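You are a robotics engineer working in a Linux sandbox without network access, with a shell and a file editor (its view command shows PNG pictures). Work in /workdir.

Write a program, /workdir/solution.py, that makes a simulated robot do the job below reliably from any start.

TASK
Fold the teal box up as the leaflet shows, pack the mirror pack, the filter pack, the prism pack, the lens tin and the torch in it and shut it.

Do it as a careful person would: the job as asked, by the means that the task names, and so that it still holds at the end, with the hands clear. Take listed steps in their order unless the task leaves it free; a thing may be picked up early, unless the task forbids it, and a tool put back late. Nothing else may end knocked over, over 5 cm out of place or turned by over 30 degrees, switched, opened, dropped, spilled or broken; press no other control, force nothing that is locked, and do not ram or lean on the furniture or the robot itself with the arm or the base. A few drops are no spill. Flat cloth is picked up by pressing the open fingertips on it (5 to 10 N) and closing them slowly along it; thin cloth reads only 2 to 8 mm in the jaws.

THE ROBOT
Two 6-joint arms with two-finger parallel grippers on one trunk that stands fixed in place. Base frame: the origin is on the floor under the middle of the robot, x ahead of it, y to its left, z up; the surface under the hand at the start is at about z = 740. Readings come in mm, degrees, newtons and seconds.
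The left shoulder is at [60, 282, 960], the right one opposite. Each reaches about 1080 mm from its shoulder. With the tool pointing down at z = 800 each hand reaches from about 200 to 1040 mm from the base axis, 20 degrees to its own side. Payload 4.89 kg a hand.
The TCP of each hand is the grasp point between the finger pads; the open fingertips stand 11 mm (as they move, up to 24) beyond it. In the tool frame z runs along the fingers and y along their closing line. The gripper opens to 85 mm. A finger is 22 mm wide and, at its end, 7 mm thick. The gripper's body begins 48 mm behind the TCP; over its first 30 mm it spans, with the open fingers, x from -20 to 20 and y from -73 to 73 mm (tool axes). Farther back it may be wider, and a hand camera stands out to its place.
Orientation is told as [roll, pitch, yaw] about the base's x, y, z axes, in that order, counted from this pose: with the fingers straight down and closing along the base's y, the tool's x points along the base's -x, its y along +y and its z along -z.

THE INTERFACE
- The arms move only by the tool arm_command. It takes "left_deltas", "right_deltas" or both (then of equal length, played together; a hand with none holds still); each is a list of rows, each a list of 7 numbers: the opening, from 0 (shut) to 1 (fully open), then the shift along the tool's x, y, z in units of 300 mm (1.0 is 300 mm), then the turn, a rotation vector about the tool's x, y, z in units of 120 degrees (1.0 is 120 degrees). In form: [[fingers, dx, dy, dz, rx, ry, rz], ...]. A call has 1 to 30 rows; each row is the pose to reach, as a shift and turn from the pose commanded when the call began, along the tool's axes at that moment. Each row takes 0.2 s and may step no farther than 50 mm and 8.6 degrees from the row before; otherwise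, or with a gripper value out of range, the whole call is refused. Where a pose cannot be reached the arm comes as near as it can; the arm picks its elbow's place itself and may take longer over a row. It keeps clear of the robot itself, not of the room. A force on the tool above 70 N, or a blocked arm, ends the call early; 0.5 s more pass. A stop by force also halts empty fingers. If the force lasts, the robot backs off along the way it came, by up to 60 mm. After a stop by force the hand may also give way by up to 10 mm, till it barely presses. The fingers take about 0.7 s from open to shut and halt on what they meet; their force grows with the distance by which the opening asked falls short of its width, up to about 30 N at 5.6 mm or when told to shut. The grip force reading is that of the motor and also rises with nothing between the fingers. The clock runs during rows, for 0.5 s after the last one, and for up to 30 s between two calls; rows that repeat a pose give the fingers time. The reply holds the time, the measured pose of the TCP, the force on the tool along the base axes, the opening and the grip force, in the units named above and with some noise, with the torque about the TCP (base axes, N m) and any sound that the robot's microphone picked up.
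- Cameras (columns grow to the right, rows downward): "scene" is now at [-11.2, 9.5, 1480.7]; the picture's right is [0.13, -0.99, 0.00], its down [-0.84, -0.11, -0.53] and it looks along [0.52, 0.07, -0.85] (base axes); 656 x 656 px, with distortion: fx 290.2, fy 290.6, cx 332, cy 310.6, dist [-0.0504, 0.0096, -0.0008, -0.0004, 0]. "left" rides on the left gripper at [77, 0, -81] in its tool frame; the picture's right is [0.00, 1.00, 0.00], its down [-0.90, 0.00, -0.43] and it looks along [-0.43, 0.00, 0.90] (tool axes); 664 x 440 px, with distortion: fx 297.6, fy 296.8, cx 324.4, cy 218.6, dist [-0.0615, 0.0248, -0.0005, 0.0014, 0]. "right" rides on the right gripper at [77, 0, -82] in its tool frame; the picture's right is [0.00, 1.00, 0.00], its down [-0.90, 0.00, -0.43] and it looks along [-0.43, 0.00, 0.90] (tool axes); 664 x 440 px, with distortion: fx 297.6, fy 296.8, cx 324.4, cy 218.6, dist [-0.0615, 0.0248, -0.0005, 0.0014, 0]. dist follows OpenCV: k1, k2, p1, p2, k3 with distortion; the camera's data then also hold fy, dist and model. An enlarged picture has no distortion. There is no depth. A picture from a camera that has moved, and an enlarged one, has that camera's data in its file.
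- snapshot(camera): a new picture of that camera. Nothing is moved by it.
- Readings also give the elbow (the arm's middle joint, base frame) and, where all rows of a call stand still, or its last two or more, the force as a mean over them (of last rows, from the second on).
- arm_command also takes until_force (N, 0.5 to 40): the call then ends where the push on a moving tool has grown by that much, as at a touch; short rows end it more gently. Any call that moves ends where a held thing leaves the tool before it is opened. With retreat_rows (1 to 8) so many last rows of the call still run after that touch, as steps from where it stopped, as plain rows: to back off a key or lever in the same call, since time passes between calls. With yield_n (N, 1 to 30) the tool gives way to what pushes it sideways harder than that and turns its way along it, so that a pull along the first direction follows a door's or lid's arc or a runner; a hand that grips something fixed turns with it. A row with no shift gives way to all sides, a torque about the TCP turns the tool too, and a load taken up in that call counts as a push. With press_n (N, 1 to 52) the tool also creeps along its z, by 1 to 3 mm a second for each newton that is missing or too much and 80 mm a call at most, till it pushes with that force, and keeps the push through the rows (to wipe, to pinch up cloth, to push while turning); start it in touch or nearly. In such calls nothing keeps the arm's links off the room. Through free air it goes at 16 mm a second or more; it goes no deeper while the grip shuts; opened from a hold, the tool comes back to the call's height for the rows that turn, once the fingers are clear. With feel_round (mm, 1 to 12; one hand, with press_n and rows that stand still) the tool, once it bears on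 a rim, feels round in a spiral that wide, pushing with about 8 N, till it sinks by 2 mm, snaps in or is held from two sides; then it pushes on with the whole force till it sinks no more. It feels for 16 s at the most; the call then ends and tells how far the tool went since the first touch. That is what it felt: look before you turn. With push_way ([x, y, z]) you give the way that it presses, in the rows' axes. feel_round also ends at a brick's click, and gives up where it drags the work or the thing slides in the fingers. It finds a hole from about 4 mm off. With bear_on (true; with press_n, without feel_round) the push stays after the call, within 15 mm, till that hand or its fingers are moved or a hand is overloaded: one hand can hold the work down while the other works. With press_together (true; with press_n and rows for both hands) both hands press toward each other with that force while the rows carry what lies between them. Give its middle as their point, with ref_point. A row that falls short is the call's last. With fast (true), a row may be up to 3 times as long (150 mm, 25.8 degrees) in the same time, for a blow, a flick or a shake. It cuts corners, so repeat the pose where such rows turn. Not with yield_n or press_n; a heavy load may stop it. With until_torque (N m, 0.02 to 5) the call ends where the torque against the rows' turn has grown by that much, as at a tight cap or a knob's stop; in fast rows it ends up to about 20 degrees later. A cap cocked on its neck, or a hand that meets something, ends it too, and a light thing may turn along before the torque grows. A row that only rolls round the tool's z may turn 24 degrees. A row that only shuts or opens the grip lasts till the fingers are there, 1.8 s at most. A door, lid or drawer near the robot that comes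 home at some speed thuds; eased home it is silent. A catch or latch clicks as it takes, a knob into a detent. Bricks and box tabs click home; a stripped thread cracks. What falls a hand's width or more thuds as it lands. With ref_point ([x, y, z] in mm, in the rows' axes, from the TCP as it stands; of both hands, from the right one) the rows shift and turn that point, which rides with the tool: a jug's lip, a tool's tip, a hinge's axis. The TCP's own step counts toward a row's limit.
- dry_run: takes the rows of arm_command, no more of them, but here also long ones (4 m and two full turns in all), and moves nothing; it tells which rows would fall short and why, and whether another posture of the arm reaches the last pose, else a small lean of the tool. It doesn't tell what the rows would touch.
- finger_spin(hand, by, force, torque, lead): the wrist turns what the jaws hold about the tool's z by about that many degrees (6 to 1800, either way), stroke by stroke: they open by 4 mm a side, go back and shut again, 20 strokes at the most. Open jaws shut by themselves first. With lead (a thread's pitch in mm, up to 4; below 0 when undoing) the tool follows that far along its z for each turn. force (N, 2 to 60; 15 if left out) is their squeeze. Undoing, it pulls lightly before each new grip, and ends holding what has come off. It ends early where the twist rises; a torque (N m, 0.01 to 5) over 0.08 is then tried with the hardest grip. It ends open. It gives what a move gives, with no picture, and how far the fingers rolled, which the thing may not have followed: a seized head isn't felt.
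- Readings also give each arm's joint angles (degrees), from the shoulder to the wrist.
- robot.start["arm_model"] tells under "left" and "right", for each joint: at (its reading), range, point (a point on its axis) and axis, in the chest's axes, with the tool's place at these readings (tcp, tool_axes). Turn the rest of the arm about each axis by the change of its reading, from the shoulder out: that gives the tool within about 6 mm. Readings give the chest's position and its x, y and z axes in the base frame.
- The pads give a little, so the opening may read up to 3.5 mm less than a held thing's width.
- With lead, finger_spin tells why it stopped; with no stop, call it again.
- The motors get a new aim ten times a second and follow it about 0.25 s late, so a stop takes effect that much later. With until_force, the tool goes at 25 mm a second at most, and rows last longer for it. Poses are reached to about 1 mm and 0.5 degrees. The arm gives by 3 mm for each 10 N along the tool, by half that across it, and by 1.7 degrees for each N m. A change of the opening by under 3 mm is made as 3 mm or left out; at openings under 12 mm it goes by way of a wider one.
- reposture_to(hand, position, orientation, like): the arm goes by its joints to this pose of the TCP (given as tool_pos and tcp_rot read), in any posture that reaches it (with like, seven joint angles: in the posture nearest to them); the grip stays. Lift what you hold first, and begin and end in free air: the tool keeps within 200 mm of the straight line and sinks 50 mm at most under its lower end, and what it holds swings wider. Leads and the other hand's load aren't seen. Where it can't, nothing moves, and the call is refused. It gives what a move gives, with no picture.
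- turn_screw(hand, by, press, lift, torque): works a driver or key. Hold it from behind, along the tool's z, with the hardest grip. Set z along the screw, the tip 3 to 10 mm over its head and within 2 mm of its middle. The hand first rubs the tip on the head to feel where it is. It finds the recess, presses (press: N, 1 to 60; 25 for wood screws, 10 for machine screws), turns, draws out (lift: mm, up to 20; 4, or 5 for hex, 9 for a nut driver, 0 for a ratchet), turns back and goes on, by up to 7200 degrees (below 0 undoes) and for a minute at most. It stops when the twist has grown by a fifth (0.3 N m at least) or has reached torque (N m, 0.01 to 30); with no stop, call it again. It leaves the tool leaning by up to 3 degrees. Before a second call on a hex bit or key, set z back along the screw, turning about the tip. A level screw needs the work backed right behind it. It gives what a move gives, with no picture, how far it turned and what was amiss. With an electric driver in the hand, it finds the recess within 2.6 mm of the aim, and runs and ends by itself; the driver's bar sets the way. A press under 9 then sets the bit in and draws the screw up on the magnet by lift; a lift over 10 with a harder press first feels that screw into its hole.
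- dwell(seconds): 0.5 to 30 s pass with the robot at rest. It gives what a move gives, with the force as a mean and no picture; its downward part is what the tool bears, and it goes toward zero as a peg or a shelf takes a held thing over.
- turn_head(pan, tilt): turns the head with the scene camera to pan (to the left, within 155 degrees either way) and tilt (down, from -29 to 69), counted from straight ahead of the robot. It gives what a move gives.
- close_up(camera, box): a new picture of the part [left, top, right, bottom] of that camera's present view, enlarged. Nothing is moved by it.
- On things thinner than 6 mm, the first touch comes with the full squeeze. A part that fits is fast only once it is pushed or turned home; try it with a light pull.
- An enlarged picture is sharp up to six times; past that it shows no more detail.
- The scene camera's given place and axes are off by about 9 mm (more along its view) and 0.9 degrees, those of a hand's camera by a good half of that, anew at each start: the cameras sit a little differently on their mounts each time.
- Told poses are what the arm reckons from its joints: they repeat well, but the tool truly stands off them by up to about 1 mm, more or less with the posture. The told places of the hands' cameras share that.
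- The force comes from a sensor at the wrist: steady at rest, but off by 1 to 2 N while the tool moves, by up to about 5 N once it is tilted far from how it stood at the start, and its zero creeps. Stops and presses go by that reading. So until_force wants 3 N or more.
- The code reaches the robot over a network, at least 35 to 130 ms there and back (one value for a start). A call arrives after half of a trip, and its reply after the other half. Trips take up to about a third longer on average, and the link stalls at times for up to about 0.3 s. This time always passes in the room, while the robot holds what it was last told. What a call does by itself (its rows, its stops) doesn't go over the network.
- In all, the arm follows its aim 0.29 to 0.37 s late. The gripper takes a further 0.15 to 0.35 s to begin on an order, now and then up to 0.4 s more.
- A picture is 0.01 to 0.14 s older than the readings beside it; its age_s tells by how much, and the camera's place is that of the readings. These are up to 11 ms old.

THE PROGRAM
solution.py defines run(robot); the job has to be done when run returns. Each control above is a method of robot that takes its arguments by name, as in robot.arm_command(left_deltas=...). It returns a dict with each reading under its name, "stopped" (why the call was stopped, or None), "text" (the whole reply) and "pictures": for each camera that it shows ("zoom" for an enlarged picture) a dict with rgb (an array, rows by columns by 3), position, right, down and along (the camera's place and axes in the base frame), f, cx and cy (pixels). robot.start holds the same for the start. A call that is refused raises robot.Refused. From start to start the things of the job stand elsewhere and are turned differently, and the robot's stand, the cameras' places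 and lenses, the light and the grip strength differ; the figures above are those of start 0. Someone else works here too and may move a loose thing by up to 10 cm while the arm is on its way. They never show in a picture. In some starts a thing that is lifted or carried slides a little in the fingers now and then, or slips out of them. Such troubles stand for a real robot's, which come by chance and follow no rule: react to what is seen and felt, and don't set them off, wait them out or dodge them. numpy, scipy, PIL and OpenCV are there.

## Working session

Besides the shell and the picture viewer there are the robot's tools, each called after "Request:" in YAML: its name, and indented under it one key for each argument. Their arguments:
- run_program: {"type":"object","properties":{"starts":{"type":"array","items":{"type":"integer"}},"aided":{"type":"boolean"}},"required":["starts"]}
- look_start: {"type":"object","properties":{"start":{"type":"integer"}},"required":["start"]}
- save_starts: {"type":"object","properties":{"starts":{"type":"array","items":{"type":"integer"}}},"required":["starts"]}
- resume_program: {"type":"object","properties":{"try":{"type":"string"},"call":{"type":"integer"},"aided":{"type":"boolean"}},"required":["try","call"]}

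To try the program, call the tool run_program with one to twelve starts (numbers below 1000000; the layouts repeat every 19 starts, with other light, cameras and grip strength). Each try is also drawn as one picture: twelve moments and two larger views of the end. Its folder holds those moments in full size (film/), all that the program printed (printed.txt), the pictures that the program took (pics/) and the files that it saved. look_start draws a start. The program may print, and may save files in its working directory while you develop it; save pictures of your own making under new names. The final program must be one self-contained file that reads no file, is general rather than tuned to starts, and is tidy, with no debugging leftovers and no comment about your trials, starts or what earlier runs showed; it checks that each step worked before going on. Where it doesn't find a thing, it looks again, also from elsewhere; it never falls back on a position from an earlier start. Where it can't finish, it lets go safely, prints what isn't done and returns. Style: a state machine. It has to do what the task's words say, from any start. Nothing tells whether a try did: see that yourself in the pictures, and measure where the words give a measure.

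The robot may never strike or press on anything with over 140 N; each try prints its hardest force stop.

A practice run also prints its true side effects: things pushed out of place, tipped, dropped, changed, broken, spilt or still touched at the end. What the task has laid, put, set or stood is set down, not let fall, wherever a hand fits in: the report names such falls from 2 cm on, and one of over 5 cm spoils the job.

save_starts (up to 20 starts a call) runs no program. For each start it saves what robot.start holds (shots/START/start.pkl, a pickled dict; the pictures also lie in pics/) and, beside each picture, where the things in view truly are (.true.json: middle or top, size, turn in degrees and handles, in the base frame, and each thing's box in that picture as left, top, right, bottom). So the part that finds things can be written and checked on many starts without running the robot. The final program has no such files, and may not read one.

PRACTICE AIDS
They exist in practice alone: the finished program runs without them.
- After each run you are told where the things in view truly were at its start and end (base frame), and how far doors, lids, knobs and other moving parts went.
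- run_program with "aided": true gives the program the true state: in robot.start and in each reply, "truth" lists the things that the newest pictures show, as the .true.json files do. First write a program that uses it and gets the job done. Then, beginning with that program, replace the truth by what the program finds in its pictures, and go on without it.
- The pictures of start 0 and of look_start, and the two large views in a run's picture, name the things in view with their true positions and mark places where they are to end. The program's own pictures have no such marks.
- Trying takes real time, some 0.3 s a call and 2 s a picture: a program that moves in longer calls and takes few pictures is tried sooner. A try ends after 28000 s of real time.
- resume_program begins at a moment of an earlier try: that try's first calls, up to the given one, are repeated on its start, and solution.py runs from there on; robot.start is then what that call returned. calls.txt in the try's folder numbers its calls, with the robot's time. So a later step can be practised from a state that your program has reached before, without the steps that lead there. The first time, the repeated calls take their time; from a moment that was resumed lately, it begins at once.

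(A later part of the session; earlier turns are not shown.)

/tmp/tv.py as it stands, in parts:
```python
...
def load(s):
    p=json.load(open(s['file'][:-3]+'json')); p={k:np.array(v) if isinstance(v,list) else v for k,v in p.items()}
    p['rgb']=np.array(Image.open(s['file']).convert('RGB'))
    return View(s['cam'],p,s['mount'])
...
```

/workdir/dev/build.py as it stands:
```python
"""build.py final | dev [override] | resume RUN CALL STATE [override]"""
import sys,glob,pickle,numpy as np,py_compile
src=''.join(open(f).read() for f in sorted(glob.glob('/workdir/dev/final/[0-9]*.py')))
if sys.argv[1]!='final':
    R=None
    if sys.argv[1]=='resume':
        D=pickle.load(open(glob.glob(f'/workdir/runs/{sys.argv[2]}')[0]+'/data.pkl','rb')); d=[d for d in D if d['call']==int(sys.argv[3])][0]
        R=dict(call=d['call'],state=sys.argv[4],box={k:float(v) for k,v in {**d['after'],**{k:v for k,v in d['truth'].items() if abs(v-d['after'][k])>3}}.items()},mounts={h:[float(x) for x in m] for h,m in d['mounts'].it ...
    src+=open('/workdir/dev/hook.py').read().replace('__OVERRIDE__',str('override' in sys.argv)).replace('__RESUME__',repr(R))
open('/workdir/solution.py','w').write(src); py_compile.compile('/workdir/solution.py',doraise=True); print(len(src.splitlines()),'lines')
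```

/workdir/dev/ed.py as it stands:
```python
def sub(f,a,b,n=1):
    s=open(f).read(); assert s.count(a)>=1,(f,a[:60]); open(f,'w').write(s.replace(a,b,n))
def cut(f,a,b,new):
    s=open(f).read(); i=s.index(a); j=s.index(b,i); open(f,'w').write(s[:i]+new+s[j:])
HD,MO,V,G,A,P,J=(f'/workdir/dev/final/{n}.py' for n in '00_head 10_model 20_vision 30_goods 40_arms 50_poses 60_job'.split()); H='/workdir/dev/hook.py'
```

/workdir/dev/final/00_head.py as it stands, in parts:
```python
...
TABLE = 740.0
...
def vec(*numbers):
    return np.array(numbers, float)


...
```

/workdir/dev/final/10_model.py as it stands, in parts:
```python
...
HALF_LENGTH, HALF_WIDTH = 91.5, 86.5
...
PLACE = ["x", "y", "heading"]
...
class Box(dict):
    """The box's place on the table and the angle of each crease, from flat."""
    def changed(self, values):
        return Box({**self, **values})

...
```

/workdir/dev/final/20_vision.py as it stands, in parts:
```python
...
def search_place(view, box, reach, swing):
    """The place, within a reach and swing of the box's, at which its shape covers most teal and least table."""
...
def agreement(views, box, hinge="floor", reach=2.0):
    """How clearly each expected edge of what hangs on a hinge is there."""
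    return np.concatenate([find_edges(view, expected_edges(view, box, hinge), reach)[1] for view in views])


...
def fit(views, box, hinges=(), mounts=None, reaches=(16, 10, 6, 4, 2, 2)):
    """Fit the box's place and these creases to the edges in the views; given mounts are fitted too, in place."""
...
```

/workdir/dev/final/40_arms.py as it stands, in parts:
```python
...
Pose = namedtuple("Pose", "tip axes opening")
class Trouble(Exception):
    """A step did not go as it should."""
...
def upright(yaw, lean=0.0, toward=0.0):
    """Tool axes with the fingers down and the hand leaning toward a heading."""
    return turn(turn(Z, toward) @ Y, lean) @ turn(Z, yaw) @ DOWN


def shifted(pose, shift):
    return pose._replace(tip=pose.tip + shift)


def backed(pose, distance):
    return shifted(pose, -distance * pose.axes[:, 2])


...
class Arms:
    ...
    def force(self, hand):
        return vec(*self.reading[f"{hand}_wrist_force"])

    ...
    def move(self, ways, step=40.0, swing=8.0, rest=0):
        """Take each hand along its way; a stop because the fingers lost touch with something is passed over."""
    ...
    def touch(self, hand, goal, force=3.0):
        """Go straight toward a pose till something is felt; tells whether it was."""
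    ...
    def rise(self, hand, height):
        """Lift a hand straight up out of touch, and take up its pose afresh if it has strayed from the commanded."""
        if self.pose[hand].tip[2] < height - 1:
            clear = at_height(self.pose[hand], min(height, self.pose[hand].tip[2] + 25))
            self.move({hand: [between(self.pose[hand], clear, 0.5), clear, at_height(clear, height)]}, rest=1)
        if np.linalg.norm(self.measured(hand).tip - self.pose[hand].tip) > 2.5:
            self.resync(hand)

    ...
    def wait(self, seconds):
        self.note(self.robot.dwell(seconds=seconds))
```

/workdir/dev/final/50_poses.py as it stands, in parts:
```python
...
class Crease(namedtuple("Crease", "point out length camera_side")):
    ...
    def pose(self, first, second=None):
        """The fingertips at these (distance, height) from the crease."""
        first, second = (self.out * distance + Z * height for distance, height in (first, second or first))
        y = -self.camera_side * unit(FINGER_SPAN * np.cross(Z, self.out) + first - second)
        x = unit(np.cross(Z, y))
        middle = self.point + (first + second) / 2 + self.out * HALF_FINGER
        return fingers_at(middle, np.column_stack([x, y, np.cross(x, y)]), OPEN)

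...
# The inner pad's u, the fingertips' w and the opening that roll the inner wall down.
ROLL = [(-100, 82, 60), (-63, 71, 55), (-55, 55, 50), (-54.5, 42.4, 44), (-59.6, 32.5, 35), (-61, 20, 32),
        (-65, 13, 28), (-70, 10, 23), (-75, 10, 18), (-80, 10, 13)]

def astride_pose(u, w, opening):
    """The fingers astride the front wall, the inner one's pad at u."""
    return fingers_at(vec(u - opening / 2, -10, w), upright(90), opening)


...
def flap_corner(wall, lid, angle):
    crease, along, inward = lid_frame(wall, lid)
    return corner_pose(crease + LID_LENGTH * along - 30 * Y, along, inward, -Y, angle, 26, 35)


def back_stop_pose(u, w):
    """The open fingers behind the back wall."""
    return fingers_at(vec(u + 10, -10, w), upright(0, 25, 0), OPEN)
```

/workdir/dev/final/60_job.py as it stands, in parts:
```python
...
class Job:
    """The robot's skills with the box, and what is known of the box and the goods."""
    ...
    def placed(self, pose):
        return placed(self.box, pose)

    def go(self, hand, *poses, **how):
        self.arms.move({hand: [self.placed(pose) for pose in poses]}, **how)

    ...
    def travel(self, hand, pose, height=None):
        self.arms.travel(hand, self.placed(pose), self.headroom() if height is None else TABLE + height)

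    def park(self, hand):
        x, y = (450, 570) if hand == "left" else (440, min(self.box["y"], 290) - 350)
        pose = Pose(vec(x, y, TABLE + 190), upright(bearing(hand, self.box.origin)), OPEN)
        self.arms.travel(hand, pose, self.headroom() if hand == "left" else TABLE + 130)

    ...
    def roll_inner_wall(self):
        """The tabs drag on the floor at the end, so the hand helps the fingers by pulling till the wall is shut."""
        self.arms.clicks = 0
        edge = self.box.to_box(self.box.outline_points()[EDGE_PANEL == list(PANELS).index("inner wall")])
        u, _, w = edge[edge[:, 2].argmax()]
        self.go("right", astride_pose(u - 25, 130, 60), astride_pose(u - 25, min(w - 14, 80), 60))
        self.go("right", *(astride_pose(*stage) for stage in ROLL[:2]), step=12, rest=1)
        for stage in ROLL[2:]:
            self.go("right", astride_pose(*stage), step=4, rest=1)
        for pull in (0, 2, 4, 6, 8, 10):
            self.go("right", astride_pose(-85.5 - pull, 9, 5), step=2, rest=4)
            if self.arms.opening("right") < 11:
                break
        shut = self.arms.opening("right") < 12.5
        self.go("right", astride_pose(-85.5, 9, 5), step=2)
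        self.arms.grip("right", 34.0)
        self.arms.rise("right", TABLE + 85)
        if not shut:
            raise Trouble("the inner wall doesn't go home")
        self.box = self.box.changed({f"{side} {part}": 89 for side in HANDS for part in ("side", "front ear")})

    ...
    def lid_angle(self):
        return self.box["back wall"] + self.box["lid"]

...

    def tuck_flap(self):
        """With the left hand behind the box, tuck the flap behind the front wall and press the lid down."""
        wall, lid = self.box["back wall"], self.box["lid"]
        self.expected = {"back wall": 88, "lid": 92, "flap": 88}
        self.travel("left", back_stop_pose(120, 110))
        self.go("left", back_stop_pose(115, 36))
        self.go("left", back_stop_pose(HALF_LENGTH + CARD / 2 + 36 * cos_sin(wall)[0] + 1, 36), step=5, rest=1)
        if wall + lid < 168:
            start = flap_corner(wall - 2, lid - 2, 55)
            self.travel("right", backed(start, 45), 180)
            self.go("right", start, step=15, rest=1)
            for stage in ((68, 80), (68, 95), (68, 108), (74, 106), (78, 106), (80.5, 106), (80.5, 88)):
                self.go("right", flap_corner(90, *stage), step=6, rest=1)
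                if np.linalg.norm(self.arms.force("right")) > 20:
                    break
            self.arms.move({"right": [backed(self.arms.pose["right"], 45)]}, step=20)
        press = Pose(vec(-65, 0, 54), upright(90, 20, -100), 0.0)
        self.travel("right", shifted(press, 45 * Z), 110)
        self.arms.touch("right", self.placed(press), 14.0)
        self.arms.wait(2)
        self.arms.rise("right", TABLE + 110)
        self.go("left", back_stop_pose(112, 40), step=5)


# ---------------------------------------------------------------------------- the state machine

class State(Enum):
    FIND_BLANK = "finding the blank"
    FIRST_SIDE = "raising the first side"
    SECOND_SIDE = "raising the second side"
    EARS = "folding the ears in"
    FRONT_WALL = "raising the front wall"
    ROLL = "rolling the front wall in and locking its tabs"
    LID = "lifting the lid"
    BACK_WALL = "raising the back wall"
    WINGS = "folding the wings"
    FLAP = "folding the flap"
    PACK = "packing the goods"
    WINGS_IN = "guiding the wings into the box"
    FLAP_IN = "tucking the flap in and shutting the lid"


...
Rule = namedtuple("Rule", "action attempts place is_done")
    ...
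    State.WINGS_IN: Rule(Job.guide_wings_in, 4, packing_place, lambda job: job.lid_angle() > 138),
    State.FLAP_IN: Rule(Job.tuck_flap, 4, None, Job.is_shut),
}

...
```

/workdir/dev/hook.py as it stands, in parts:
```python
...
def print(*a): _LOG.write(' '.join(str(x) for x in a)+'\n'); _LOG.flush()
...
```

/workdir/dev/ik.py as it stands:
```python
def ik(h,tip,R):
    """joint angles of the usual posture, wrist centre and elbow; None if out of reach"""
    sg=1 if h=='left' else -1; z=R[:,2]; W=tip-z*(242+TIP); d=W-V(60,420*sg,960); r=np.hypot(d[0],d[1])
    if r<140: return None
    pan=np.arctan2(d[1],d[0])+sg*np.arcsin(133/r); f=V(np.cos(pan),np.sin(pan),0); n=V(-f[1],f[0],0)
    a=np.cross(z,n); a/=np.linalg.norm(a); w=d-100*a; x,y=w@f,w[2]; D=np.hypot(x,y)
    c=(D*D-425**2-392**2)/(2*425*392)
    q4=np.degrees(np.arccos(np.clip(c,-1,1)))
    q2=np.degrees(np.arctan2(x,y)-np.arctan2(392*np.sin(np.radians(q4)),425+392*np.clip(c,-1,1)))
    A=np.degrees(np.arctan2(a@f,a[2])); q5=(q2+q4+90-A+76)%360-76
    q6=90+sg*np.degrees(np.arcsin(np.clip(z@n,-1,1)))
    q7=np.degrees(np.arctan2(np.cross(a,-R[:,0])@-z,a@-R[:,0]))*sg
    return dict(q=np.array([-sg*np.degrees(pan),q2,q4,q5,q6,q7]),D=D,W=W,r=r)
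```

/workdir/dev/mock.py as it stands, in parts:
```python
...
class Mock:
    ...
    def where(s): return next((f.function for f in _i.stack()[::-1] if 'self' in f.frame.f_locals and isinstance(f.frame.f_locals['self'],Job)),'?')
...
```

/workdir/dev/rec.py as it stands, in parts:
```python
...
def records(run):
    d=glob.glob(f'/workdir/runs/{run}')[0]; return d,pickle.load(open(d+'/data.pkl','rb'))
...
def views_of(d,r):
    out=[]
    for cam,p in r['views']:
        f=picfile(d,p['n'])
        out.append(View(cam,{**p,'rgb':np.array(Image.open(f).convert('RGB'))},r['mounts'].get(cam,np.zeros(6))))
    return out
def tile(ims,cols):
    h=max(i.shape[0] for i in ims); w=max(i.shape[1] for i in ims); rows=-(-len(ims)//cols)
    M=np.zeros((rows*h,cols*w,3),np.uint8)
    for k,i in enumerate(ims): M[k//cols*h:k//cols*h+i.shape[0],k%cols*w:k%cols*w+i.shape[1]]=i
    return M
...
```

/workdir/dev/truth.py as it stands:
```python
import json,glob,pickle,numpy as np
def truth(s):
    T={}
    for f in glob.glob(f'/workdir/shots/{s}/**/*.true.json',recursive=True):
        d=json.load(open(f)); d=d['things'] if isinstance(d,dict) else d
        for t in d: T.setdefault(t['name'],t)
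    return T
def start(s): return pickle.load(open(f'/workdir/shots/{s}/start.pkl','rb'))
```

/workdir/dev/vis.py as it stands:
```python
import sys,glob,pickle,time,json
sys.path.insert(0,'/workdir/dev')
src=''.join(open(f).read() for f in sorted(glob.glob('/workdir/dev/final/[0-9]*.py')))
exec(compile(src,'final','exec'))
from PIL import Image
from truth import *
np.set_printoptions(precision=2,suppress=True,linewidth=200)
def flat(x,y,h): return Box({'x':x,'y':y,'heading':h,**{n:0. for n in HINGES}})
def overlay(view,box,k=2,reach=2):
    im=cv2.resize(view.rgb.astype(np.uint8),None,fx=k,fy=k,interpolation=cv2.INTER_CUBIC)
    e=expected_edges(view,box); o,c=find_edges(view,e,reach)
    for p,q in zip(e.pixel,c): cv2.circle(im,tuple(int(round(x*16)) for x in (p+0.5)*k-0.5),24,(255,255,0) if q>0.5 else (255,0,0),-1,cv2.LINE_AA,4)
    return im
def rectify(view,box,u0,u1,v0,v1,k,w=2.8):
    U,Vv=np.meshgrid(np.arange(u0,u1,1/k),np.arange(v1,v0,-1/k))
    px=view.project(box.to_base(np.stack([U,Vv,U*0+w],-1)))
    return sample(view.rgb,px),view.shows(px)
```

```bash
cd /workdir && python3 - <<'E'
exec(open('dev/ed.py').read())
cut(J,'    def tuck_flap(self):','\n\n# ---------------------------------------------------------------------------- the state machine','''    def tuck_flap(self):
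        """With the left hand behind the box, bend the flap inward and lower it behind the front wall."""
        lid = self.lid_angle() - 90
        level = np.clip(lid, 68, 77)
        self.expected = {"back wall": 89, "lid": 81, "flap": 94}
        self.travel("left", back_stop_pose(120, 110))
        self.go("left", back_stop_pose(115, 36))
        self.go("left", back_stop_pose(HALF_LENGTH + 0.4, 36), step=5, rest=1)
        way = [flap_corner(89, lid - 3, 55)]
        self.travel("right", backed(way[0], 45), 180)
        self.go("right", way[0], step=15, rest=1)
        unloaded = self.arms.force("right")
        for stage in ((level, 80), (level, 95), (level, 108), (level / 2 + 39, 106), (78, 106), (80.5, 106)):
            way.append(flap_corner(90, *stage))
            self.go("right", way[-1], step=6, rest=1)
            if np.linalg.norm(self.arms.force("right") - unloaded) > 11:
                self.go("right", *reversed(way), step=6)
                raise Trouble("the flap has caught on the front wall")
        self.go("right", flap_corner(90, 80.5, 88), step=6, rest=1)
        self.arms.move({"right": [backed(self.arms.pose["right"], 45)]}, step=20)
        self.go("left", back_stop_pose(112, 40), step=5)

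    def press_lid(self):
        self.expected = {"back wall": 88, "lid": 92, "flap": 88}
        press = Pose(vec(-65, 0, 54), upright(90, 20, -100), 0.0)
        self.park("left")
        self.travel("right", shifted(press, 45 * Z), 110)
        self.arms.touch("right", self.placed(press), 14.0)
        self.arms.wait(2)
        self.arms.rise("right", TABLE + 110)
''')
sub(J,'''    FLAP_IN = "tucking the flap in and shutting the lid"
''','''    FLAP_IN = "tucking the flap in"
    SHUT = "pressing the lid shut"
''')
sub(J,'''    State.FLAP_IN: Rule(Job.tuck_flap, 4, None, Job.is_shut),
''','''    State.FLAP_IN: Rule(Job.tuck_flap, 5, None, lambda job: job.lid_angle() > 167.5),
    State.SHUT: Rule(Job.press_lid, 3, None, Job.is_shut),
''')
sub(P,'''ROLL = [(-100, 82, 60), (-63, 71, 55), (-55, 55, 50), (-54.5, 42.4, 44), (-59.6, 32.5, 35), (-61, 20, 32),
        (-65, 13, 28), (-70, 10, 23), (-75, 10, 18), (-80, 10, 13)]''','''ROLL = [(-100, 82, 60), (-63, 71, 55), (-55, 55, 55), (-54.5, 42.4, 55), (-55.5, 40, 44), (-59.6, 32.5, 35),
        (-61, 20, 32), (-65, 13, 28), (-70, 10, 23), (-75, 10, 18), (-80, 10, 13)]''')
sub(J,'''            self.go("right", astride_pose(*stage), step=4, rest=1)
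''','''            self.go("right", astride_pose(*stage), step=4, rest=1)
            if self.arms.force("right")[2] > 24:
                raise Trouble("a finger has landed on the front wall")
''')
E
for d in runs/04[456]_start*; do sed -n '/== roll_front_wall/,/INSPECT/p' $d/log.txt | awk '/ R /' | sed -n 3,11p | python3 -c "
import sys,re
print('$d',[re.search(r'\| R \S+ F (\S+)',l).group(1).split(',')[2] for l in sys.stdin if '| R' in l])"; done; python3 dev/build.py final && python3 dev/mock.py 0 5; python3 dev/build.py resume '046_start54' 170 ROLL
```

```text
runs/044_start1 ['0.5', '2.5', '5.8', '4.7', '3.3', '1.4', '3.3', '2.7', '0.5']
runs/044_start11 ['0.6', '3.5', '5.5', '4.2', '3.9', '3.6', '4.8', '2.2', '4.7']
runs/044_start16 ['0.7', '2.8', '4.3', '3.3', '4.6', '3.7', '3.4', '2.5', '4.9']
runs/044_start2 ['1.7', '3.7', '6.4', '5.3', '4.4', '5.5', '6.0', '2.7', '5.9']
runs/044_start3 ['0.8', '3.6', '7.4', '3.7', '5.6', '5.7', '4.4', '5.2', '6.0']
runs/044_start5 ['1.1', '3.1', '5.8', '4.6', '3.8', '0.9', '1.4', '5.4', '3.5']
runs/045_start19 ['1.6', '2.9', '5.3', '3.8', '4.3', '2.0', '3.2', '1.9', '-0.4']
runs/045_start23 ['0.8', '3.2', '6.2', '6.5', '6.2', '4.8', '6.7', '6.5', '5.1']
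runs/045_start25 ['0.6', '2.7', '3.1', '7.2', '-3.0', '7.1', '2.6', '4.4', '5.5']
runs/045_start26 ['1.6', '3.8', '6.8', '5.0', '4.7', '7.1', '1.4', '1.0', '1.9']
runs/045_start27 ['1.9', '3.2', '5.2', '6.5', '5.0', '4.4', '5.3', '2.6', '4.9']
runs/045_start28 ['0.3', '3.6', '6.1', '4.5', '3.9', '5.0', '3.0', '4.4', '3.7']
runs/045_start31 ['0.3', '3.5', '6.1', '4.2', '3.3', '3.4', '2.8', '2.5', '4.2']
runs/045_start32 ['0.9', '3.9', '6.5', '5.1', '3.8', '3.8', '3.9', '3.4', '4.6']
runs/045_start33 ['1.3', '3.6', '5.8', '4.6', '6.5', '0.6', '3.4', '6.4', '7.1']
runs/045_start34 ['1.1', '2.8', '6.0', '4.0', '3.6', '2.0', '0.1', '0.3', '-0.6']
runs/045_start36 ['1.7', '2.9', '5.8', '5.1', '3.3', '1.6', '6.8', '2.2', '5.8']
runs/046_start39 ['2.2', '4.1', '6.6', '5.4', '4.3', '1.0', '2.2', '2.1', '2.3']
runs/046_start40 ['0.4', '3.4', '7.4', '4.0', '6.7', '5.2', '3.8', '5.4', '4.9']
runs/046_start41 ['0.7', '2.1', '5.9', '4.6', '4.0', '4.2', '2.6', '1.7', '3.0']
runs/046_start43 ['1.0', '3.1', '5.8', '5.0', '4.0', '2.6', '4.4', '1.2', '0.3']
runs/046_start44 ['1.6', '2.8', '6.7', '5.4', '4.0', '2.6', '4.3', '4.6', '3.9']
runs/046_start48 ['1.6', '4.4', '6.3', '5.3', '4.1', '1.0', '3.5', '4.1', '3.6']
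runs/046_start49 ['1.2', '3.1', '6.6', '4.5', '3.1', '-0.1', '4.7', '1.7', '-1.3']
runs/046_start52 ['1.3', '3.0', '6.0', '6.0', '0.6', '7.6', '2.6', '7.0', '8.3']
runs/046_start54 ['0.5', '3.3', '10.4', '29.4', '52.3', '67.1', '8.3']
runs/046_start56 ['0.8', '3.4', '5.4', '4.0', '4.3', '2.3', '2.4', '4.8', '2.5']
1460 lines
start 0 10
  first right right 0.0
The box is packed and shut.
  t 1054 calls 417
start 5 39
  first left left 0.0
The box is packed and shut.
  t 1066 calls 428
1554 lines
```

Request:
resume_program:
  try: "046_start54"
  call: 170
  aided: true

```text
start 54: the program ran to its end; ended at 1213 s after 375 calls; force stops 0; side effects: none; picture: runs/047_start54/film.png
truly, at the start (base frame, mm): teal box middle [508.0, 238.0, 741.0], turned 24.0 degrees; mirror pack middle [302.0, -56.0, 753.0], turned -9.0 degrees; teal box inside top [507.0, 240.0, 743.0], turned 24.0 degrees; filter pack middle [391.0, -70.0, 752.0], turned -9.0 degrees; prism pack middle [289.0, -140.0, 755.0], turned -9.0 degrees; lens tin middle [378.0, -154.0, 753.0], turned -9.0 degrees; torch middle [320.0, -231.0, 753.0], turned -9.0 degrees; teal box right front ear middle [657.0, 177.0, 741.0], turned to -0.0 degrees (shut 90.0, open 0.0); blue cloth middle [611.0, -358.0, 766.0], its own corners [[733.0, -355.0, 745.0], [625.0, -395.0, 745.0], [490.0, -385.0, 764.0], [623.0, -365.0, 792.0]], 20% lying open; teal box right side middle [609.0, 284.0, 741.0], turned to 0.0 degrees (shut 90.0, open 0.0); teal box front wall middle [555.0, 133.0, 741.0], turned to -0.0 degrees (shut 90.0, open 0.0); grey tray middle [635.0, -385.0, 752.0], turned -180.0 degrees; teal box wall top middle [567.0, 108.0, 741.0], turned to -0.0 degrees (shut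 90.0, open 0.0); teal box inner wall middle [578.0, 83.0, 741.0], turned to 0.0 degrees (shut 90.0, open 0.0); teal box right back ear middle [561.0, 389.0, 741.0], turned to 0.0 degrees (shut 90.0, open 0.0); teal box left front ear middle [455.0, 86.0, 741.0], turned to -0.0 degrees (shut 90.0, open 0.0)
truly, at the end (base frame, mm): teal box middle [438.0, 294.0, 741.0], turned -89.0 degrees; teal box inside top [440.0, 294.0, 743.0], turned -89.0 degrees; cream goods tray middle [334.0, -147.0, 746.0], turned -9.0 degrees; teal box left lid wing middle [440.0, 377.0, 771.0], turned to 87.7 degrees (shut 90.0, open 0.0); teal box left side middle [436.0, 380.0, 766.0], turned to 89.6 degrees (shut 90.0, open 0.0); orange t-shirt middle [645.0, 705.0, 746.0], its own corners (two of the hem, then the upper outer ends) [[811.0, 829.0, 742.0], [478.0, 829.0, 742.0], [576.0, 726.0, 745.0], [713.0, 722.0, 745.0]], the middle of its top edge [645.0, 805.0, 746.0], 49% lying open; teal box lid middle [445.0, 294.0, 789.0], turned to 92.7 degrees (shut 90.0, open 0.0); teal box right side middle [440.0, 207.0, 766.0], turned to 89.5 degrees (shut 90.0, open 0.0); teal box right lid wing middle [443.0, 211.0, 771.0], turned to 87.7 degrees (shut 90.0, open 0.0); teal box wall top middle [349.0, 292.0, 790.0], turned to 90.2 degrees (shut 90.0, open 0.0); teal box back wall middle [531.0, 296.0, 766.0], turned to 87.3 degrees (shut 90.0, open 0.0); teal box lid flap middle [358.0, 292.0, 770.0], turned to 86.9 degrees (shut 90.0, open 0.0); teal box inner wall middle [353.0, 292.0, 766.0], turned to 89.0 degrees (shut 90.0, open 0.0); teal box front wall middle [346.0, 292.0, 766.0], turned to 89.4 degrees (shut 90.0, open 0.0); blue cloth middle [611.0, -358.0, 766.0],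 its own corners [[733.0, -355.0, 745.0], [625.0, -395.0, 745.0], [490.0, -385.0, 764.0], [623.0, -365.0, 792.0]], 20% lying open; grey tray middle [635.0, -385.0, 752.0], turned -180.0 degrees
truly, parts that move: teal box right front ear turns from 90 (shut) to 0 (open) degrees: -0 at the start, -27.9 to 135.5 on the way, 89.6 at the end; teal box right side turns from 90 (shut) to 0 (open) degrees: 0 at the start, 0 to 146.5 on the way, 89.5 at the end; teal box front wall turns from 90 (shut) to 0 (open) degrees: -0 at the start, -0 to 90.6 on the way, 89.4 at the end; teal box wall top turns from 90 (shut) to 0 (open) degrees: -0 at the start, -0 to 97.6 on the way, 90.2 at the end; teal box inner wall turns from 90 (shut) to 0 (open) degrees: 0 at the start, 0 to 108.4 on the way, 89 at the end; teal box right back ear turns from 90 (shut) to 0 (open) degrees: 0 at the start, -27.9 to 145.8 on the way, 89.4 at the end; teal box left front ear turns from 90 (shut) to 0 (open) degrees: -0 at the start, -27.9 to 135.5 on the way, 89.6 at the end; teal box back wall turns from 90 (shut) to 0 (open) degrees: -0 at the start, -0.4 to 88.7 on the way, 87.3 at the end
 The box is packed and shut.
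```

```bash
cd /workdir && sed -n '/== roll_front_wall/,/INSPECT/p' runs/047_start54/log.txt | head -22 | cut -c1-170; sed -n '/== tuck_flap/,$p' runs/047_start54/log.txt | cut -c1-170;  python3 dev/build.py resume '046_start40' 487 FLAP_IN
```

```text
== roll_front_wall  #171 439s
    #172 443s L 33.8,31.2,67.7 F -0.9,0.5,-0.8 g0/33 | fw=38 iw=1 @519,288
    #173 446s R -130.7,-30.2,169.7 F -0.0,-0.5,0.3 g85/0 | fw=38 wt=51 iw=1 @519,288
    #174 450s L 34.0,31.2,7.2 F -1.0,0.1,0.5 g0/31 | fw=38 wt=51 iw=1 @519,288 !! stopped in row 17 (left hand): the force on the tool changed by as much as was asked; th
    #175 452s L 33.9,31.0,6.5 F -8.4,-2.1,31.7 g0/31 | fw=38 iw=1 @519,288
  CONFIRM #176 452s cpu0.1 x=517.7(-1.3) y=288.1(+0.1) heading=0.6(-0.4) agree 46.8   
roll_front_wall: the box is not where it was
    #177 453s L 40.2,49.0,34.4 F -1.1,0.1,-1.5 g0/33 | fw=38 wt=51 iw=1 @520,291
    #178 455s R -130.6,-30.4,214.4 F -0.8,-0.1,-0.2 g85/0 | fw=38 iw=1 @520,291
    #179 458s R -81.4,-348.9,190.0 F 0.4,-0.4,0.5 g85/0 | fw=38 iw=1 @520,291
    #180 460s L 40.7,49.2,240.3 F -1.6,0.4,-1.2 g0/33 | wt=51 iw=1 @520,291
    #181 463s L 129.0,25.7,240.3 F -0.5,-0.4,-0.2 g85/0 |  @520,291
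    #183 467s L 18.0,0.4,240.4 F -0.2,0.0,-0.3 g85/0 | wt=51 iw=1 @520,291
  INSPECT #184 467s cpu0.2 x=518.2(-1.8) y=290.4(-0.6) heading=0.6(+0.6) fw=36.4(-1.4) wt=52.1(+0.8) iw=2.1(+1.1) agree 86.1,88.4   
== roll_front_wall  #184 467s
    #185 472s L 34.7,30.2,68.0 F -0.9,0.1,-0.4 g0/31 | fw=38 iw=1 @520,291
    #186 476s R -130.1,-30.5,170.6 F -0.3,-0.3,1.2 g85/0 | fw=38 wt=51 iw=1 @520,291
    #187 480s L 35.2,30.2,7.4 F -0.7,0.3,0.1 g0/31 | fw=38 iw=1 @520,291 !! stopped in row 17 (left hand): the force on the tool changed by as much as was asked; the comm
    #188 481s L 35.1,30.1,6.7 F -9.2,-2.3,34.0 g0/31 | fw=38 iw=1 @520,291
  CONFIRM #189 481s cpu0.1 x=518.2(-1.8) y=290.4(-0.6) heading=0.6(+0.6) agree 47.3   
    #190 484s l 35.2,30.2,6.7 F -9.0,-2.2,34.3 g0/30 | R -184.7,-10.5,67.6 F -0.6,-0.1,0.6 g60/0 | fw=38 wt=51 iw=1 @520,291
    #191 486s l 35.4,30.2,6.7 F -8.7,-2.5,34.3 g0/31 | R -91.2,-10.1,67.8 F -1.5,0.2,0.8 g55/0 | fw=74 wt=75 iw=4 @520,291
== tuck_flap  #510 1145s
    #511 1148s L 125.4,-9.9,97.2 F -0.9,0.1,0.0 g85/0 | bw=89 lid=68 flap=70 @443,295
    #512 1149s L 120.8,-9.6,23.5 F -0.9,0.7,-0.7 g85/0 | bw=89 lid=68 @443,295
    #513 1151s L 98.0,-9.1,23.0 F 0.1,0.9,-0.3 g85/0 | bw=89 lid=67 @441,295
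    #514 1153s R -66.8,-54.2,158.8 F -3.4,0.3,0.6 g48/0 | bw=88 lid=65 flap=70 @441,295
    #515 1155s R -63.1,-28.5,122.4 F -2.8,0.4,0.5 g48/0 | bw=88 lid=65 flap=70 @441,295
    #516 1157s R -61.4,-28.9,101.0 F -4.5,-0.3,2.0 g48/0 | bw=88 lid=70 flap=77 @441,295
    #517 1158s R -55.9,-28.6,98.7 F -5.4,-1.2,0.7 g48/0 | bw=88 lid=70 flap=89 @441,295
    #518 1159s R -50.4,-28.5,96.7 F -6.1,0.4,1.9 g48/1 | bw=88 lid=70 flap=101 @441,295
    #519 1161s R -54.3,-28.8,83.9 F -4.7,-1.0,2.0 g48/2 | bw=89 lid=74 flap=102 @441,294
    #520 1162s R -57.0,-28.7,71.5 F -5.3,-1.8,2.4 g48/1 | bw=89 lid=79 flap=101 @441,294
    #521 1163s R -57.8,-28.6,65.2 F -5.7,0.2,2.5 g48/1 | bw=88 lid=82 flap=101 @441,295
    #522 1165s R -64.9,-28.8,67.0 F -3.4,-1.4,3.2 g48/0 | bw=88 lid=82 flap=93 @438,294
    #523 1166s R -80.8,-54.3,99.1 F -4.9,-0.4,0.8 g48/0 | bw=88 lid=82 flap=93 @438,294
    #524 1168s L 118.1,-9.1,27.4 F -1.5,0.2,-0.5 g85/0 | r -80.7,-54.1,99.2 F -4.8,-0.3,1.0 g48/0 | bw=88 flap=93 @438,294
    #525 1169s R -80.8,-54.1,130.0 F -4.3,-0.8,0.6 g48/0 | bw=88 lid=82 flap=93 @438,294
    #526 1172s R -7.6,-354.2,191.0 F -1.0,0.3,-0.6 g85/0 | bw=88 lid=82 flap=93 @438,294
    #527 1174s L 116.4,-10.5,239.4 F -1.1,0.5,-1.2 g85/0 | bw=88 lid=82 @438,294
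    #528 1178s L 0.8,25.0,239.1 F 0.1,-0.3,-0.3 g85/0 | bw=88 lid=82 flap=93 @438,294
    #530 1181s L 23.8,-0.5,238.7 F -1.0,0.2,0.2 g85/0 | bw=88 lid=82 flap=93 @438,294
  INSPECT #531 1181s cpu0.2 x=436.4(-1.6) y=293.9(-0.1) heading=1.1(+0.1) bw=86.2(-1.6) lid=82.7(+0.7) flap=77.8(-14.8) agree 82.9,94.8 OFF flap ['filt', 'lens', 'mirr', 
== press_lid  #531 1181s
    #532 1184s L 19.2,275.7,189.9 F -0.6,-0.7,0.2 g85/0 | lid=82 @438,294
    #533 1188s R -65.1,-0.1,98.6 F -2.2,0.4,-0.6 g0/31 | lid=82 flap=93 @438,294
    #534 1191s R -65.4,0.1,54.4 F -1.9,0.7,1.5 g0/32 | lid=93 flap=87 @438,294
    #535 1193s lid=93 flap=87 @438,294
    #536 1195s R -65.5,-0.1,109.8 F -0.7,-0.4,-0.5 g0/32 | lid=93 flap=87 @438,294
    #537 1196s R -65.5,0.1,129.9 F -2.2,-0.7,0.4 g0/31 | lid=93 flap=87 @438,294
    #538 1199s R -3.6,-353.3,190.9 F -0.2,-0.3,0.4 g85/0 | lid=93 @438,294
    #539 1201s L 18.8,275.5,240.6 F -0.4,-0.3,-0.8 g85/0 | lid=93 @438,294
    #540 1204s L 0.9,25.0,238.7 F -0.4,0.7,-0.4 g85/0 | lid=93 flap=87 @438,294
    #542 1208s L 23.7,-0.5,238.7 F -1.0,0.3,0.0 g85/0 | bw=87 lid=93 @438,294
  INSPECT #543 1208s cpu0.2 x=436.6(-1.4) y=296.1(+2.1) heading=1.1(+0.1) bw=85.7(-1.6) lid=92.0(-0.7) flap=88.0(+1.1) agree 84.7,69.1 OFF y ['filt', 'lens', 'mirr', 'pri
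== park ('left',) #543 1208s
    #544 1211s L 18.8,273.3,190.1 F -0.3,-0.4,0.3 g85/0 |  @438,294
== park ('right',) #544 1211s
    #545 1212s R -3.7,-355.4,190.8 F 0.0,0.2,-0.3 g85/0 |  @438,294
The box is packed and shut.
1554 lines
```

Request:
resume_program:
  try: "046_start40"
  call: 487
  aided: true

```text
start 40: the program ran to its end; ended at 1189 s after 36 calls; force stops 0; side effects: none; picture: runs/048_start40/film.png
truly, at the start (base frame, mm): teal box middle [455.0, 183.0, 741.0], turned -108.0 degrees; mirror pack middle [342.0, -103.0, 753.0], turned 82.0 degrees; teal box inside top [457.0, 182.0, 743.0], turned -108.0 degrees; filter pack middle [354.0, -14.0, 752.0], turned 82.0 degrees; prism pack middle [426.0, -115.0, 755.0], turned 82.0 degrees; lens tin middle [439.0, -26.0, 753.0], turned 82.0 degrees; torch middle [517.0, -82.0, 753.0], turned 82.0 degrees; blue cloth middle [661.0, -308.0, 766.0], its own corners [[783.0, -305.0, 745.0], [675.0, -345.0, 745.0], [540.0, -335.0, 764.0], [673.0, -315.0, 792.0]], 20% lying open; teal box left lid wing middle [705.0, 207.0, 741.0], turned to 0.0 degrees (shut 90.0, open 0.0); teal box left back ear middle [599.0, 252.0, 741.0], turned to 0.0 degrees (shut 90.0, open 0.0); grey tray middle [685.0, -335.0, 752.0], turned -180.0 degrees; teal box lid middle [671.0, 113.0, 741.0], turned to 0.0 degrees (shut 90.0, open 0.0); teal box back wall middle [566.0, 147.0, 741.0], turned to -0.0 degrees (shut 90.0, open 0.0); teal box left side middle [490.0, 288.0, 741.0], turned to 0.0 degrees (shut 90.0, open 0.0); teal box lid flap middle [771.0, 80.0, 741.0], turned to 0.0 degrees (shut 90.0, open 0.0); teal box right lid wing middle [642.0, 16.0, 741.0], turned to 0.0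 degrees (shut 90.0, open 0.0)
truly, at the end (base frame, mm): teal box middle [437.0, 294.0, 741.0], turned -89.0 degrees; teal box inside top [438.0, 294.0, 743.0], turned -89.0 degrees; cream goods tray middle [432.0, -70.0, 746.0], turned 82.0 degrees; teal box left lid wing middle [439.0, 377.0, 770.0], turned to 87.7 degrees (shut 90.0, open 0.0); teal box left side middle [435.0, 380.0, 766.0], turned to 89.5 degrees (shut 90.0, open 0.0); teal box lid middle [444.0, 294.0, 789.0], turned to 93.0 degrees (shut 90.0, open 0.0); teal box right side middle [438.0, 207.0, 766.0], turned to 89.4 degrees (shut 90.0, open 0.0); teal box right lid wing middle [442.0, 211.0, 770.0], turned to 87.7 degrees (shut 90.0, open 0.0); teal box wall top middle [348.0, 292.0, 789.0], turned to 91.2 degrees (shut 90.0, open 0.0); teal box back wall middle [529.0, 295.0, 766.0], turned to 87.4 degrees (shut 90.0, open 0.0); teal box lid flap middle [356.0, 292.0, 769.0], turned to 86.6 degrees (shut 90.0, open 0.0); teal box inner wall middle [352.0, 292.0, 766.0], turned to 88.0 degrees (shut 90.0, open 0.0); teal box front wall middle [345.0, 292.0, 766.0], turned to 89.4 degrees (shut 90.0, open 0.0); orange t-shirt middle [695.0, 755.0, 746.0], its own corners (two of the hem, then the upper outer ends) [[861.0, 879.0, 742.0], [528.0, 879.0, 742.0], [626.0, 776.0, 745.0], [763.0, 772.0, 745.0]], the middle of its top edge [695.0, 855.0, 746.0], 49% lying open; blue cloth middle [661.0, -308.0, 766.0], its own corners [[783.0, -305.0, 745.0], [675.0, -345.0, 745.0], [540.0, -335.0, 764.0], [673.0, -315.0, 792.0]], 20% lying open; grey tray middle [685.0, -335.0, 752.0], turned -180.0 degrees
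truly, parts that move: teal box left lid wing turns from 90 (shut) to 0 (open) degrees: 0 at the start, 0 to 128.1 on the way, 87.7 at the end; teal box left back ear turns from 90 (shut) to 0 (open) degrees: 0 at the start, -27.9 to 144.2 on the way, 89.4 at the end; teal box lid turns from 90 (shut) to 0 (open) degrees: 0 at the start, -0.2 to 93 on the way, 93 at the end; teal box back wall turns from 90 (shut) to 0 (open) degrees: -0 at the start, -0.3 to 87.4 on the way, 87.4 at the end; teal box left side turns from 90 (shut) to 0 (open) degrees: 0 at the start, 0 to 146.6 on the way, 89.5 at the end; teal box lid flap turns from 90 (shut) to 0 (open) degrees: 0 at the start, -0.7 to 121.9 on the way, 86.6 at the end; teal box right lid wing turns from 90 (shut) to 0 (open) degrees: 0 at the start, 0 to 127.1 on the way, 87.7 at the end; teal box right back ear turns from 90 (shut) to 0 (open) degrees: 0 at the start, -27.9 to 144.4 on the way, 89.4 at the end
 The box is packed and shut.
```

```bash
cd /workdir && cat runs/048_start40/log.txt | cut -c1-150 | head -24; cat dev/rec.py dev/vis.py; grep -c "the box is not where it was" runs/04[4-7]_*/log.txt | grep -v ":0"
```

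```text
== tuck_flap  #488 1119s
    #489 1122s L 124.8,-9.7,99.6 F 0.6,0.8,-0.8 g85/0 | bw=86 lid=58 flap=72 @442,295
    #490 1123s L 120.1,-10.8,25.0 F 1.5,1.5,-1.3 g85/0 | bw=86 lid=58 @442,295
    #491 1125s L 97.3,-10.4,25.0 F 2.0,1.1,-1.3 g85/0 | bw=86 lid=58 flap=72 @440,295
    #492 1128s R -40.7,-54.6,188.8 F 0.1,-1.5,0.3 g48/0 | bw=86 lid=57 flap=72 @439,295
    #493 1129s R -43.8,-29.1,152.0 F 0.2,-0.9,0.7 g48/0 | bw=86 lid=57 flap=72 @439,295
    #494 1132s R -61.4,-29.1,100.2 F -0.0,-1.8,1.4 g48/0 | bw=86 lid=72 flap=78 @439,295
    #495 1134s l 97.3,-10.4,25.0 F 2.5,1.0,-1.5 g85/0 | R -55.3,-28.6,97.7 F -1.4,-0.7,0.7 g48/1 | bw=86 lid=73 flap=89 @440,295
    #496 1135s l 97.4,-10.4,25.0 F 3.0,1.0,-1.6 g85/0 | R -50.0,-28.6,96.0 F -2.1,-1.2,0.8 g49/1 | bw=86 lid=73 flap=101 @440,295
    #497 1136s R -54.0,-28.8,83.4 F -0.7,-1.1,1.2 g49/1 | bw=86 lid=77 flap=102 @440,295
    #498 1138s R -56.1,-29.3,70.6 F -1.5,-0.6,1.1 g49/1 | bw=86 lid=81 flap=101 @440,294
    #499 1139s R -56.9,-29.4,63.6 F -0.9,-0.8,1.2 g49/1 | bw=86 lid=84 flap=101 @440,294
    #500 1140s R -64.6,-28.9,66.0 F 2.2,-0.8,2.1 g48/0 | bw=86 lid=84 flap=94 @437,294
    #501 1142s R -80.9,-55.0,98.3 F 0.3,-0.8,-0.6 g48/0 | bw=86 lid=83 flap=91 @436,294
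    #502 1144s L 117.6,-10.2,29.3 F 1.3,1.5,-1.9 g85/0 | bw=86 flap=91 @436,294
    #503 1145s R -80.6,-54.7,129.6 F 0.1,-1.0,-0.5 g48/0 | bw=86 lid=83 flap=91 @436,294
    #504 1148s R -9.7,-355.4,189.8 F -0.2,0.3,0.1 g85/0 | bw=86 lid=83 @436,294
    #505 1150s L 116.1,-9.5,241.4 F 0.5,1.0,-1.3 g85/0 | bw=86 lid=83 @436,294
    #506 1154s L -0.1,25.3,240.3 F 0.6,1.6,-0.3 g85/0 | bw=86 lid=83 flap=91 @436,294
    #508 1158s L 22.4,-0.3,240.7 F 0.1,0.9,-0.8 g85/0 | bw=86 lid=83 flap=91 @436,294
  INSPECT #509 1158s cpu0.2 x=436.5(+0.5) y=294.4(+0.4) heading=0.9(-0.1) bw=86.2(-0.2) lid=82.8(-0.5) flap=76.0(-14.9) agree 85.5,93.9 OFF flap ['fil
== press_lid  #509 1158s
    #510 1161s L 17.3,275.4,189.8 F -0.3,1.1,0.2 g85/0 | lid=83 flap=91 @436,294
    #511 1164s R -64.8,-0.6,98.7 F -0.4,-0.8,0.4 g0/31 | lid=83 flap=91 @436,294
exec(open('/workdir/dev/vis.py').read())
def records(run):
    d=glob.glob(f'/workdir/runs/{run}')[0]; return d,pickle.load(open(d+'/data.pkl','rb'))
def picfile(d,n):
    calls=[int(l.split()[0]) for l in open(d+'/calls.txt') if 'snapshot' in l]
    files=sorted((f for f in glob.glob(d+'/pics/*.png') if not f.split('/')[-1].startswith('000')),key=lambda f:int(f.split('/')[-1].split('_')[0]))
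    return files[calls.index(n)-len(calls)]
def views_of(d,r):
    out=[]
    for cam,p in r['views']:
        f=picfile(d,p['n'])
        out.append(View(cam,{**p,'rgb':np.array(Image.open(f).convert('RGB'))},r['mounts'].get(cam,np.zeros(6))))
    return out
def tile(ims,cols):
    h=max(i.shape[0] for i in ims); w=max(i.shape[1] for i in ims); rows=-(-len(ims)//cols)
    M=np.zeros((rows*h,cols*w,3),np.uint8)
    for k,i in enumerate(ims): M[k//cols*h:k//cols*h+i.shape[0],k%cols*w:k%cols*w+i.shape[1]]=i
    return M
if __name__=='__main__' and len(sys.argv)>2 and sys.argv[0].endswith('rec.py'):
    d,D=records(sys.argv[1]); ims=[]
    for r in D:
        if str(r['call']) in sys.argv[2:]:
            ims+=[overlay(v,Box(r['after']),k=1.3) for v in views_of(d,r) if v.camera!='scene']
    Image.fromarray(tile(ims,2)).save('/tmp/m.png')
import sys,glob,pickle,time,json
sys.path.insert(0,'/workdir/dev')
src=''.join(open(f).read() for f in sorted(glob.glob('/workdir/dev/final/[0-9]*.py')))
exec(compile(src,'final','exec'))
from PIL import Image
from truth import *
np.set_printoptions(precision=2,suppress=True,linewidth=200)
def flat(x,y,h): return Box({'x':x,'y':y,'heading':h,**{n:0. for n in HINGES}})
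def overlay(view,box,k=2,reach=2):
    im=cv2.resize(view.rgb.astype(np.uint8),None,fx=k,fy=k,interpolation=cv2.INTER_CUBIC)
    e=expected_edges(view,box); o,c=find_edges(view,e,reach)
    for p,q in zip(e.pixel,c): cv2.circle(im,tuple(int(round(x*16)) for x in (p+0.5)*k-0.5),24,(255,255,0) if q>0.5 else (255,0,0),-1,cv2.LINE_AA,4)
    return im
def rectify(view,box,u0,u1,v0,v1,k,w=2.8):
    U,Vv=np.meshgrid(np.arange(u0,u1,1/k),np.arange(v1,v0,-1/k))
    px=view.project(box.to_base(np.stack([U,Vv,U*0+w],-1)))
    return sample(view.rgb,px),view.shows(px)
runs/047_start54/log.txt:1
```

```bash
cd /workdir && cat > /tmp/c.py <<'E'
exec(open('/workdir/dev/rec.py').read())
d,D=records('047_start54')
for r in D[:3]:
    if r['kind']!='confirm': continue
    views=views_of(d,r); b=Box(r['before'])
    gs=b,search_place(views[0],b,100,12)[0]
    near,far=(fit(views,g,reaches=(8,5,3)) for g in gs)
    for n,x in (('b',b),('s',gs[1]),('near',near),('far',far)):
        a=agreement(views,x,reach=3.0); print(r['call'],n,[round(x[k],1) for k in PLACE],a.sum().round(1),a.mean().round(2),len(a))
    if r['call']==176: Image.fromarray(tile([overlay(views[0],near,k=1.3),overlay(views[0],far,k=1.3)],2)).save('/tmp/m.png')
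E
python3 /tmp/c.py
```

```text
176 b [517.7, 288.1, 0.6] 36.6 0.5 73
176 s [np.float64(561.7), np.float64(294.1), np.float64(0.6)] 37.8 0.24 158
176 near [np.float64(518.0), np.float64(287.7), np.float64(0.9)] 36.7 0.49 75
176 far [np.float64(560.1), np.float64(290.6), np.float64(0.5)] 49.2 0.3 162
189 b [np.float64(518.2), np.float64(290.4), np.float64(0.6)] 40.0 0.52 77
189 s [np.float64(532.2), np.float64(298.4), np.float64(3.6)] 7.3 0.09 78
189 near [np.float64(519.2), np.float64(290.0), np.float64(0.7)] 40.3 0.53 76
189 far [np.float64(519.1), np.float64(289.9), np.float64(0.7)] 40.7 0.54 76
```

View /tmp/m.png

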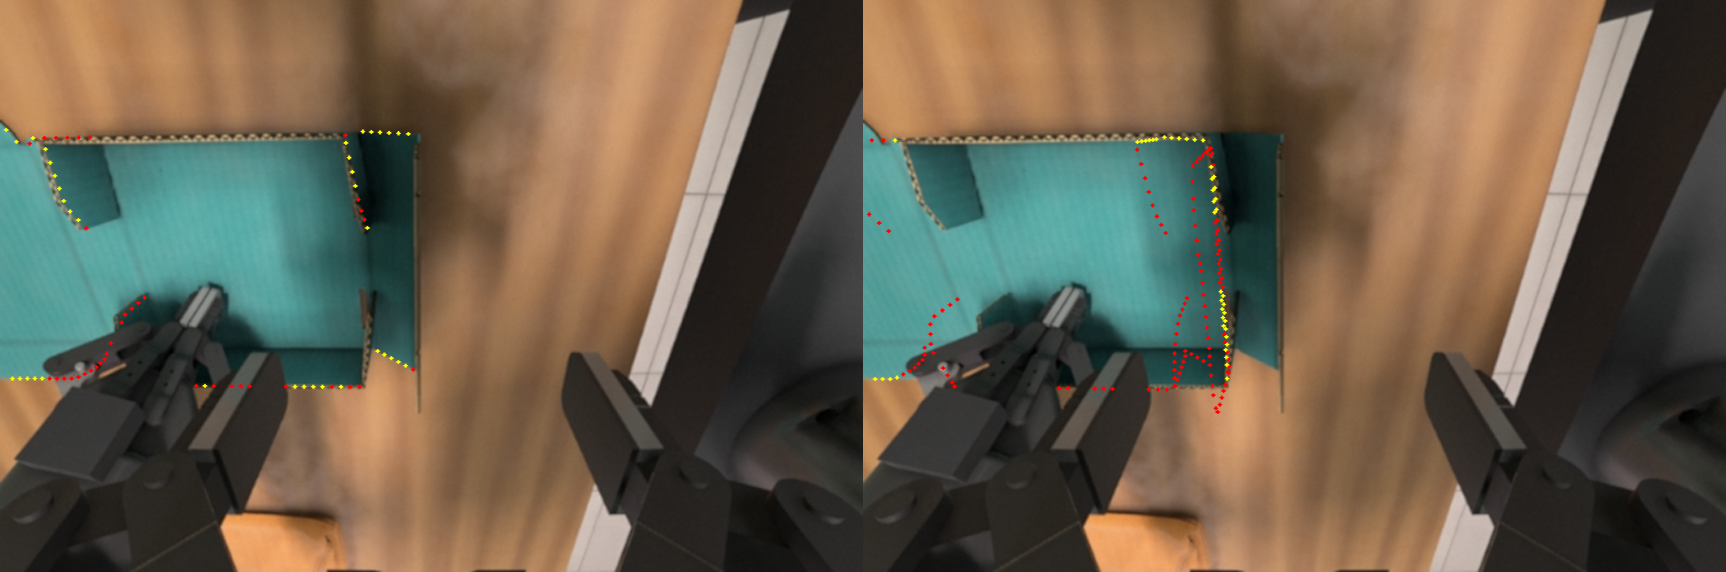

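```bash
cd /workdir && cat > /tmp/c.py <<'E'
exec(open('/workdir/dev/rec.py').read())
rng=np.random.default_rng(0); R=[]
for run in sorted(glob.glob('/workdir/runs/04[567]_*'))[::2]:
    d,D=records(run.split('/')[-1])
    for r in D:
        if r['kind']!='confirm': continue
        views=views_of(d,r); b0=Box(r['before'])
        for moved in (0,1):
            b=b0
            if moved:
                a=rng.uniform(0,6.28); m=rng.uniform(20,100); b=b0.changed({'x':b0['x']+m*np.cos(a),'y':b0['y']+m*np.sin(a)})
            gs=b,search_place(views[0],b,100,12)[0]
            o=[moved]
            for x in (fit(views,g,reaches=(8,5,3)) for g in gs):
                a=agreement(views,x,reach=3.0); o+=[a.sum(),len(a),np.linalg.norm(x.origin-b.origin)]
            R.append(o)
R=np.array(R); np.save('/tmp/R.npy',R)
E
time python3 /tmp/c.py; cat > /tmp/c2.py <<'E'
import numpy as np
R=np.load('/tmp/R.npy'); m,ns,nn,nd,fs,fn,fd=R.T; nn=np.maximum(nn,1); fn=np.maximum(fn,1)
def ev(name,far):
    alarm=np.where(far,(fs/fn<0.25)|(fd>10),(ns/nn<0.25)|(nd>10))
    print(name,'false',alarm[m==0].sum(),'/',(m==0).sum(),'missed',(~alarm[m==1]).sum())
ev('old',fs>1.3*ns)
for c in (0.2,0.3,0.4):
  for k in (0,5,10): ev(f'c{c} k{k}',fs-c*fn>ns-c*nn+k)
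for k in (1.0,1.1,1.3): ev(f'mean{k}',fs/fn>k*ns/nn)
print(np.sort((ns/nn)[m==0])[:10].round(2))
E
python3 /tmp/c2.py
```

```text
old false 0 / 201 missed 12
c0.2 k0 false 0 / 201 missed 11
c0.2 k5 false 0 / 201 missed 13
c0.2 k10 false 0 / 201 missed 13
c0.3 k0 false 0 / 201 missed 12
c0.3 k5 false 0 / 201 missed 13
c0.3 k10 false 0 / 201 missed 13
c0.4 k0 false 0 / 201 missed 13
c0.4 k5 false 0 / 201 missed 13
c0.4 k10 false 0 / 201 missed 13
mean1.0 false 0 / 201 missed 12
mean1.1 false 0 / 201 missed 13
mean1.3 false 0 / 201 missed 13
[0.59 0.69 0.7  0.71 0.73 0.74 0.74 0.74 0.74 0.74]
real	0m29.762s
user	0m28.056s
sys	0m1.723s
```

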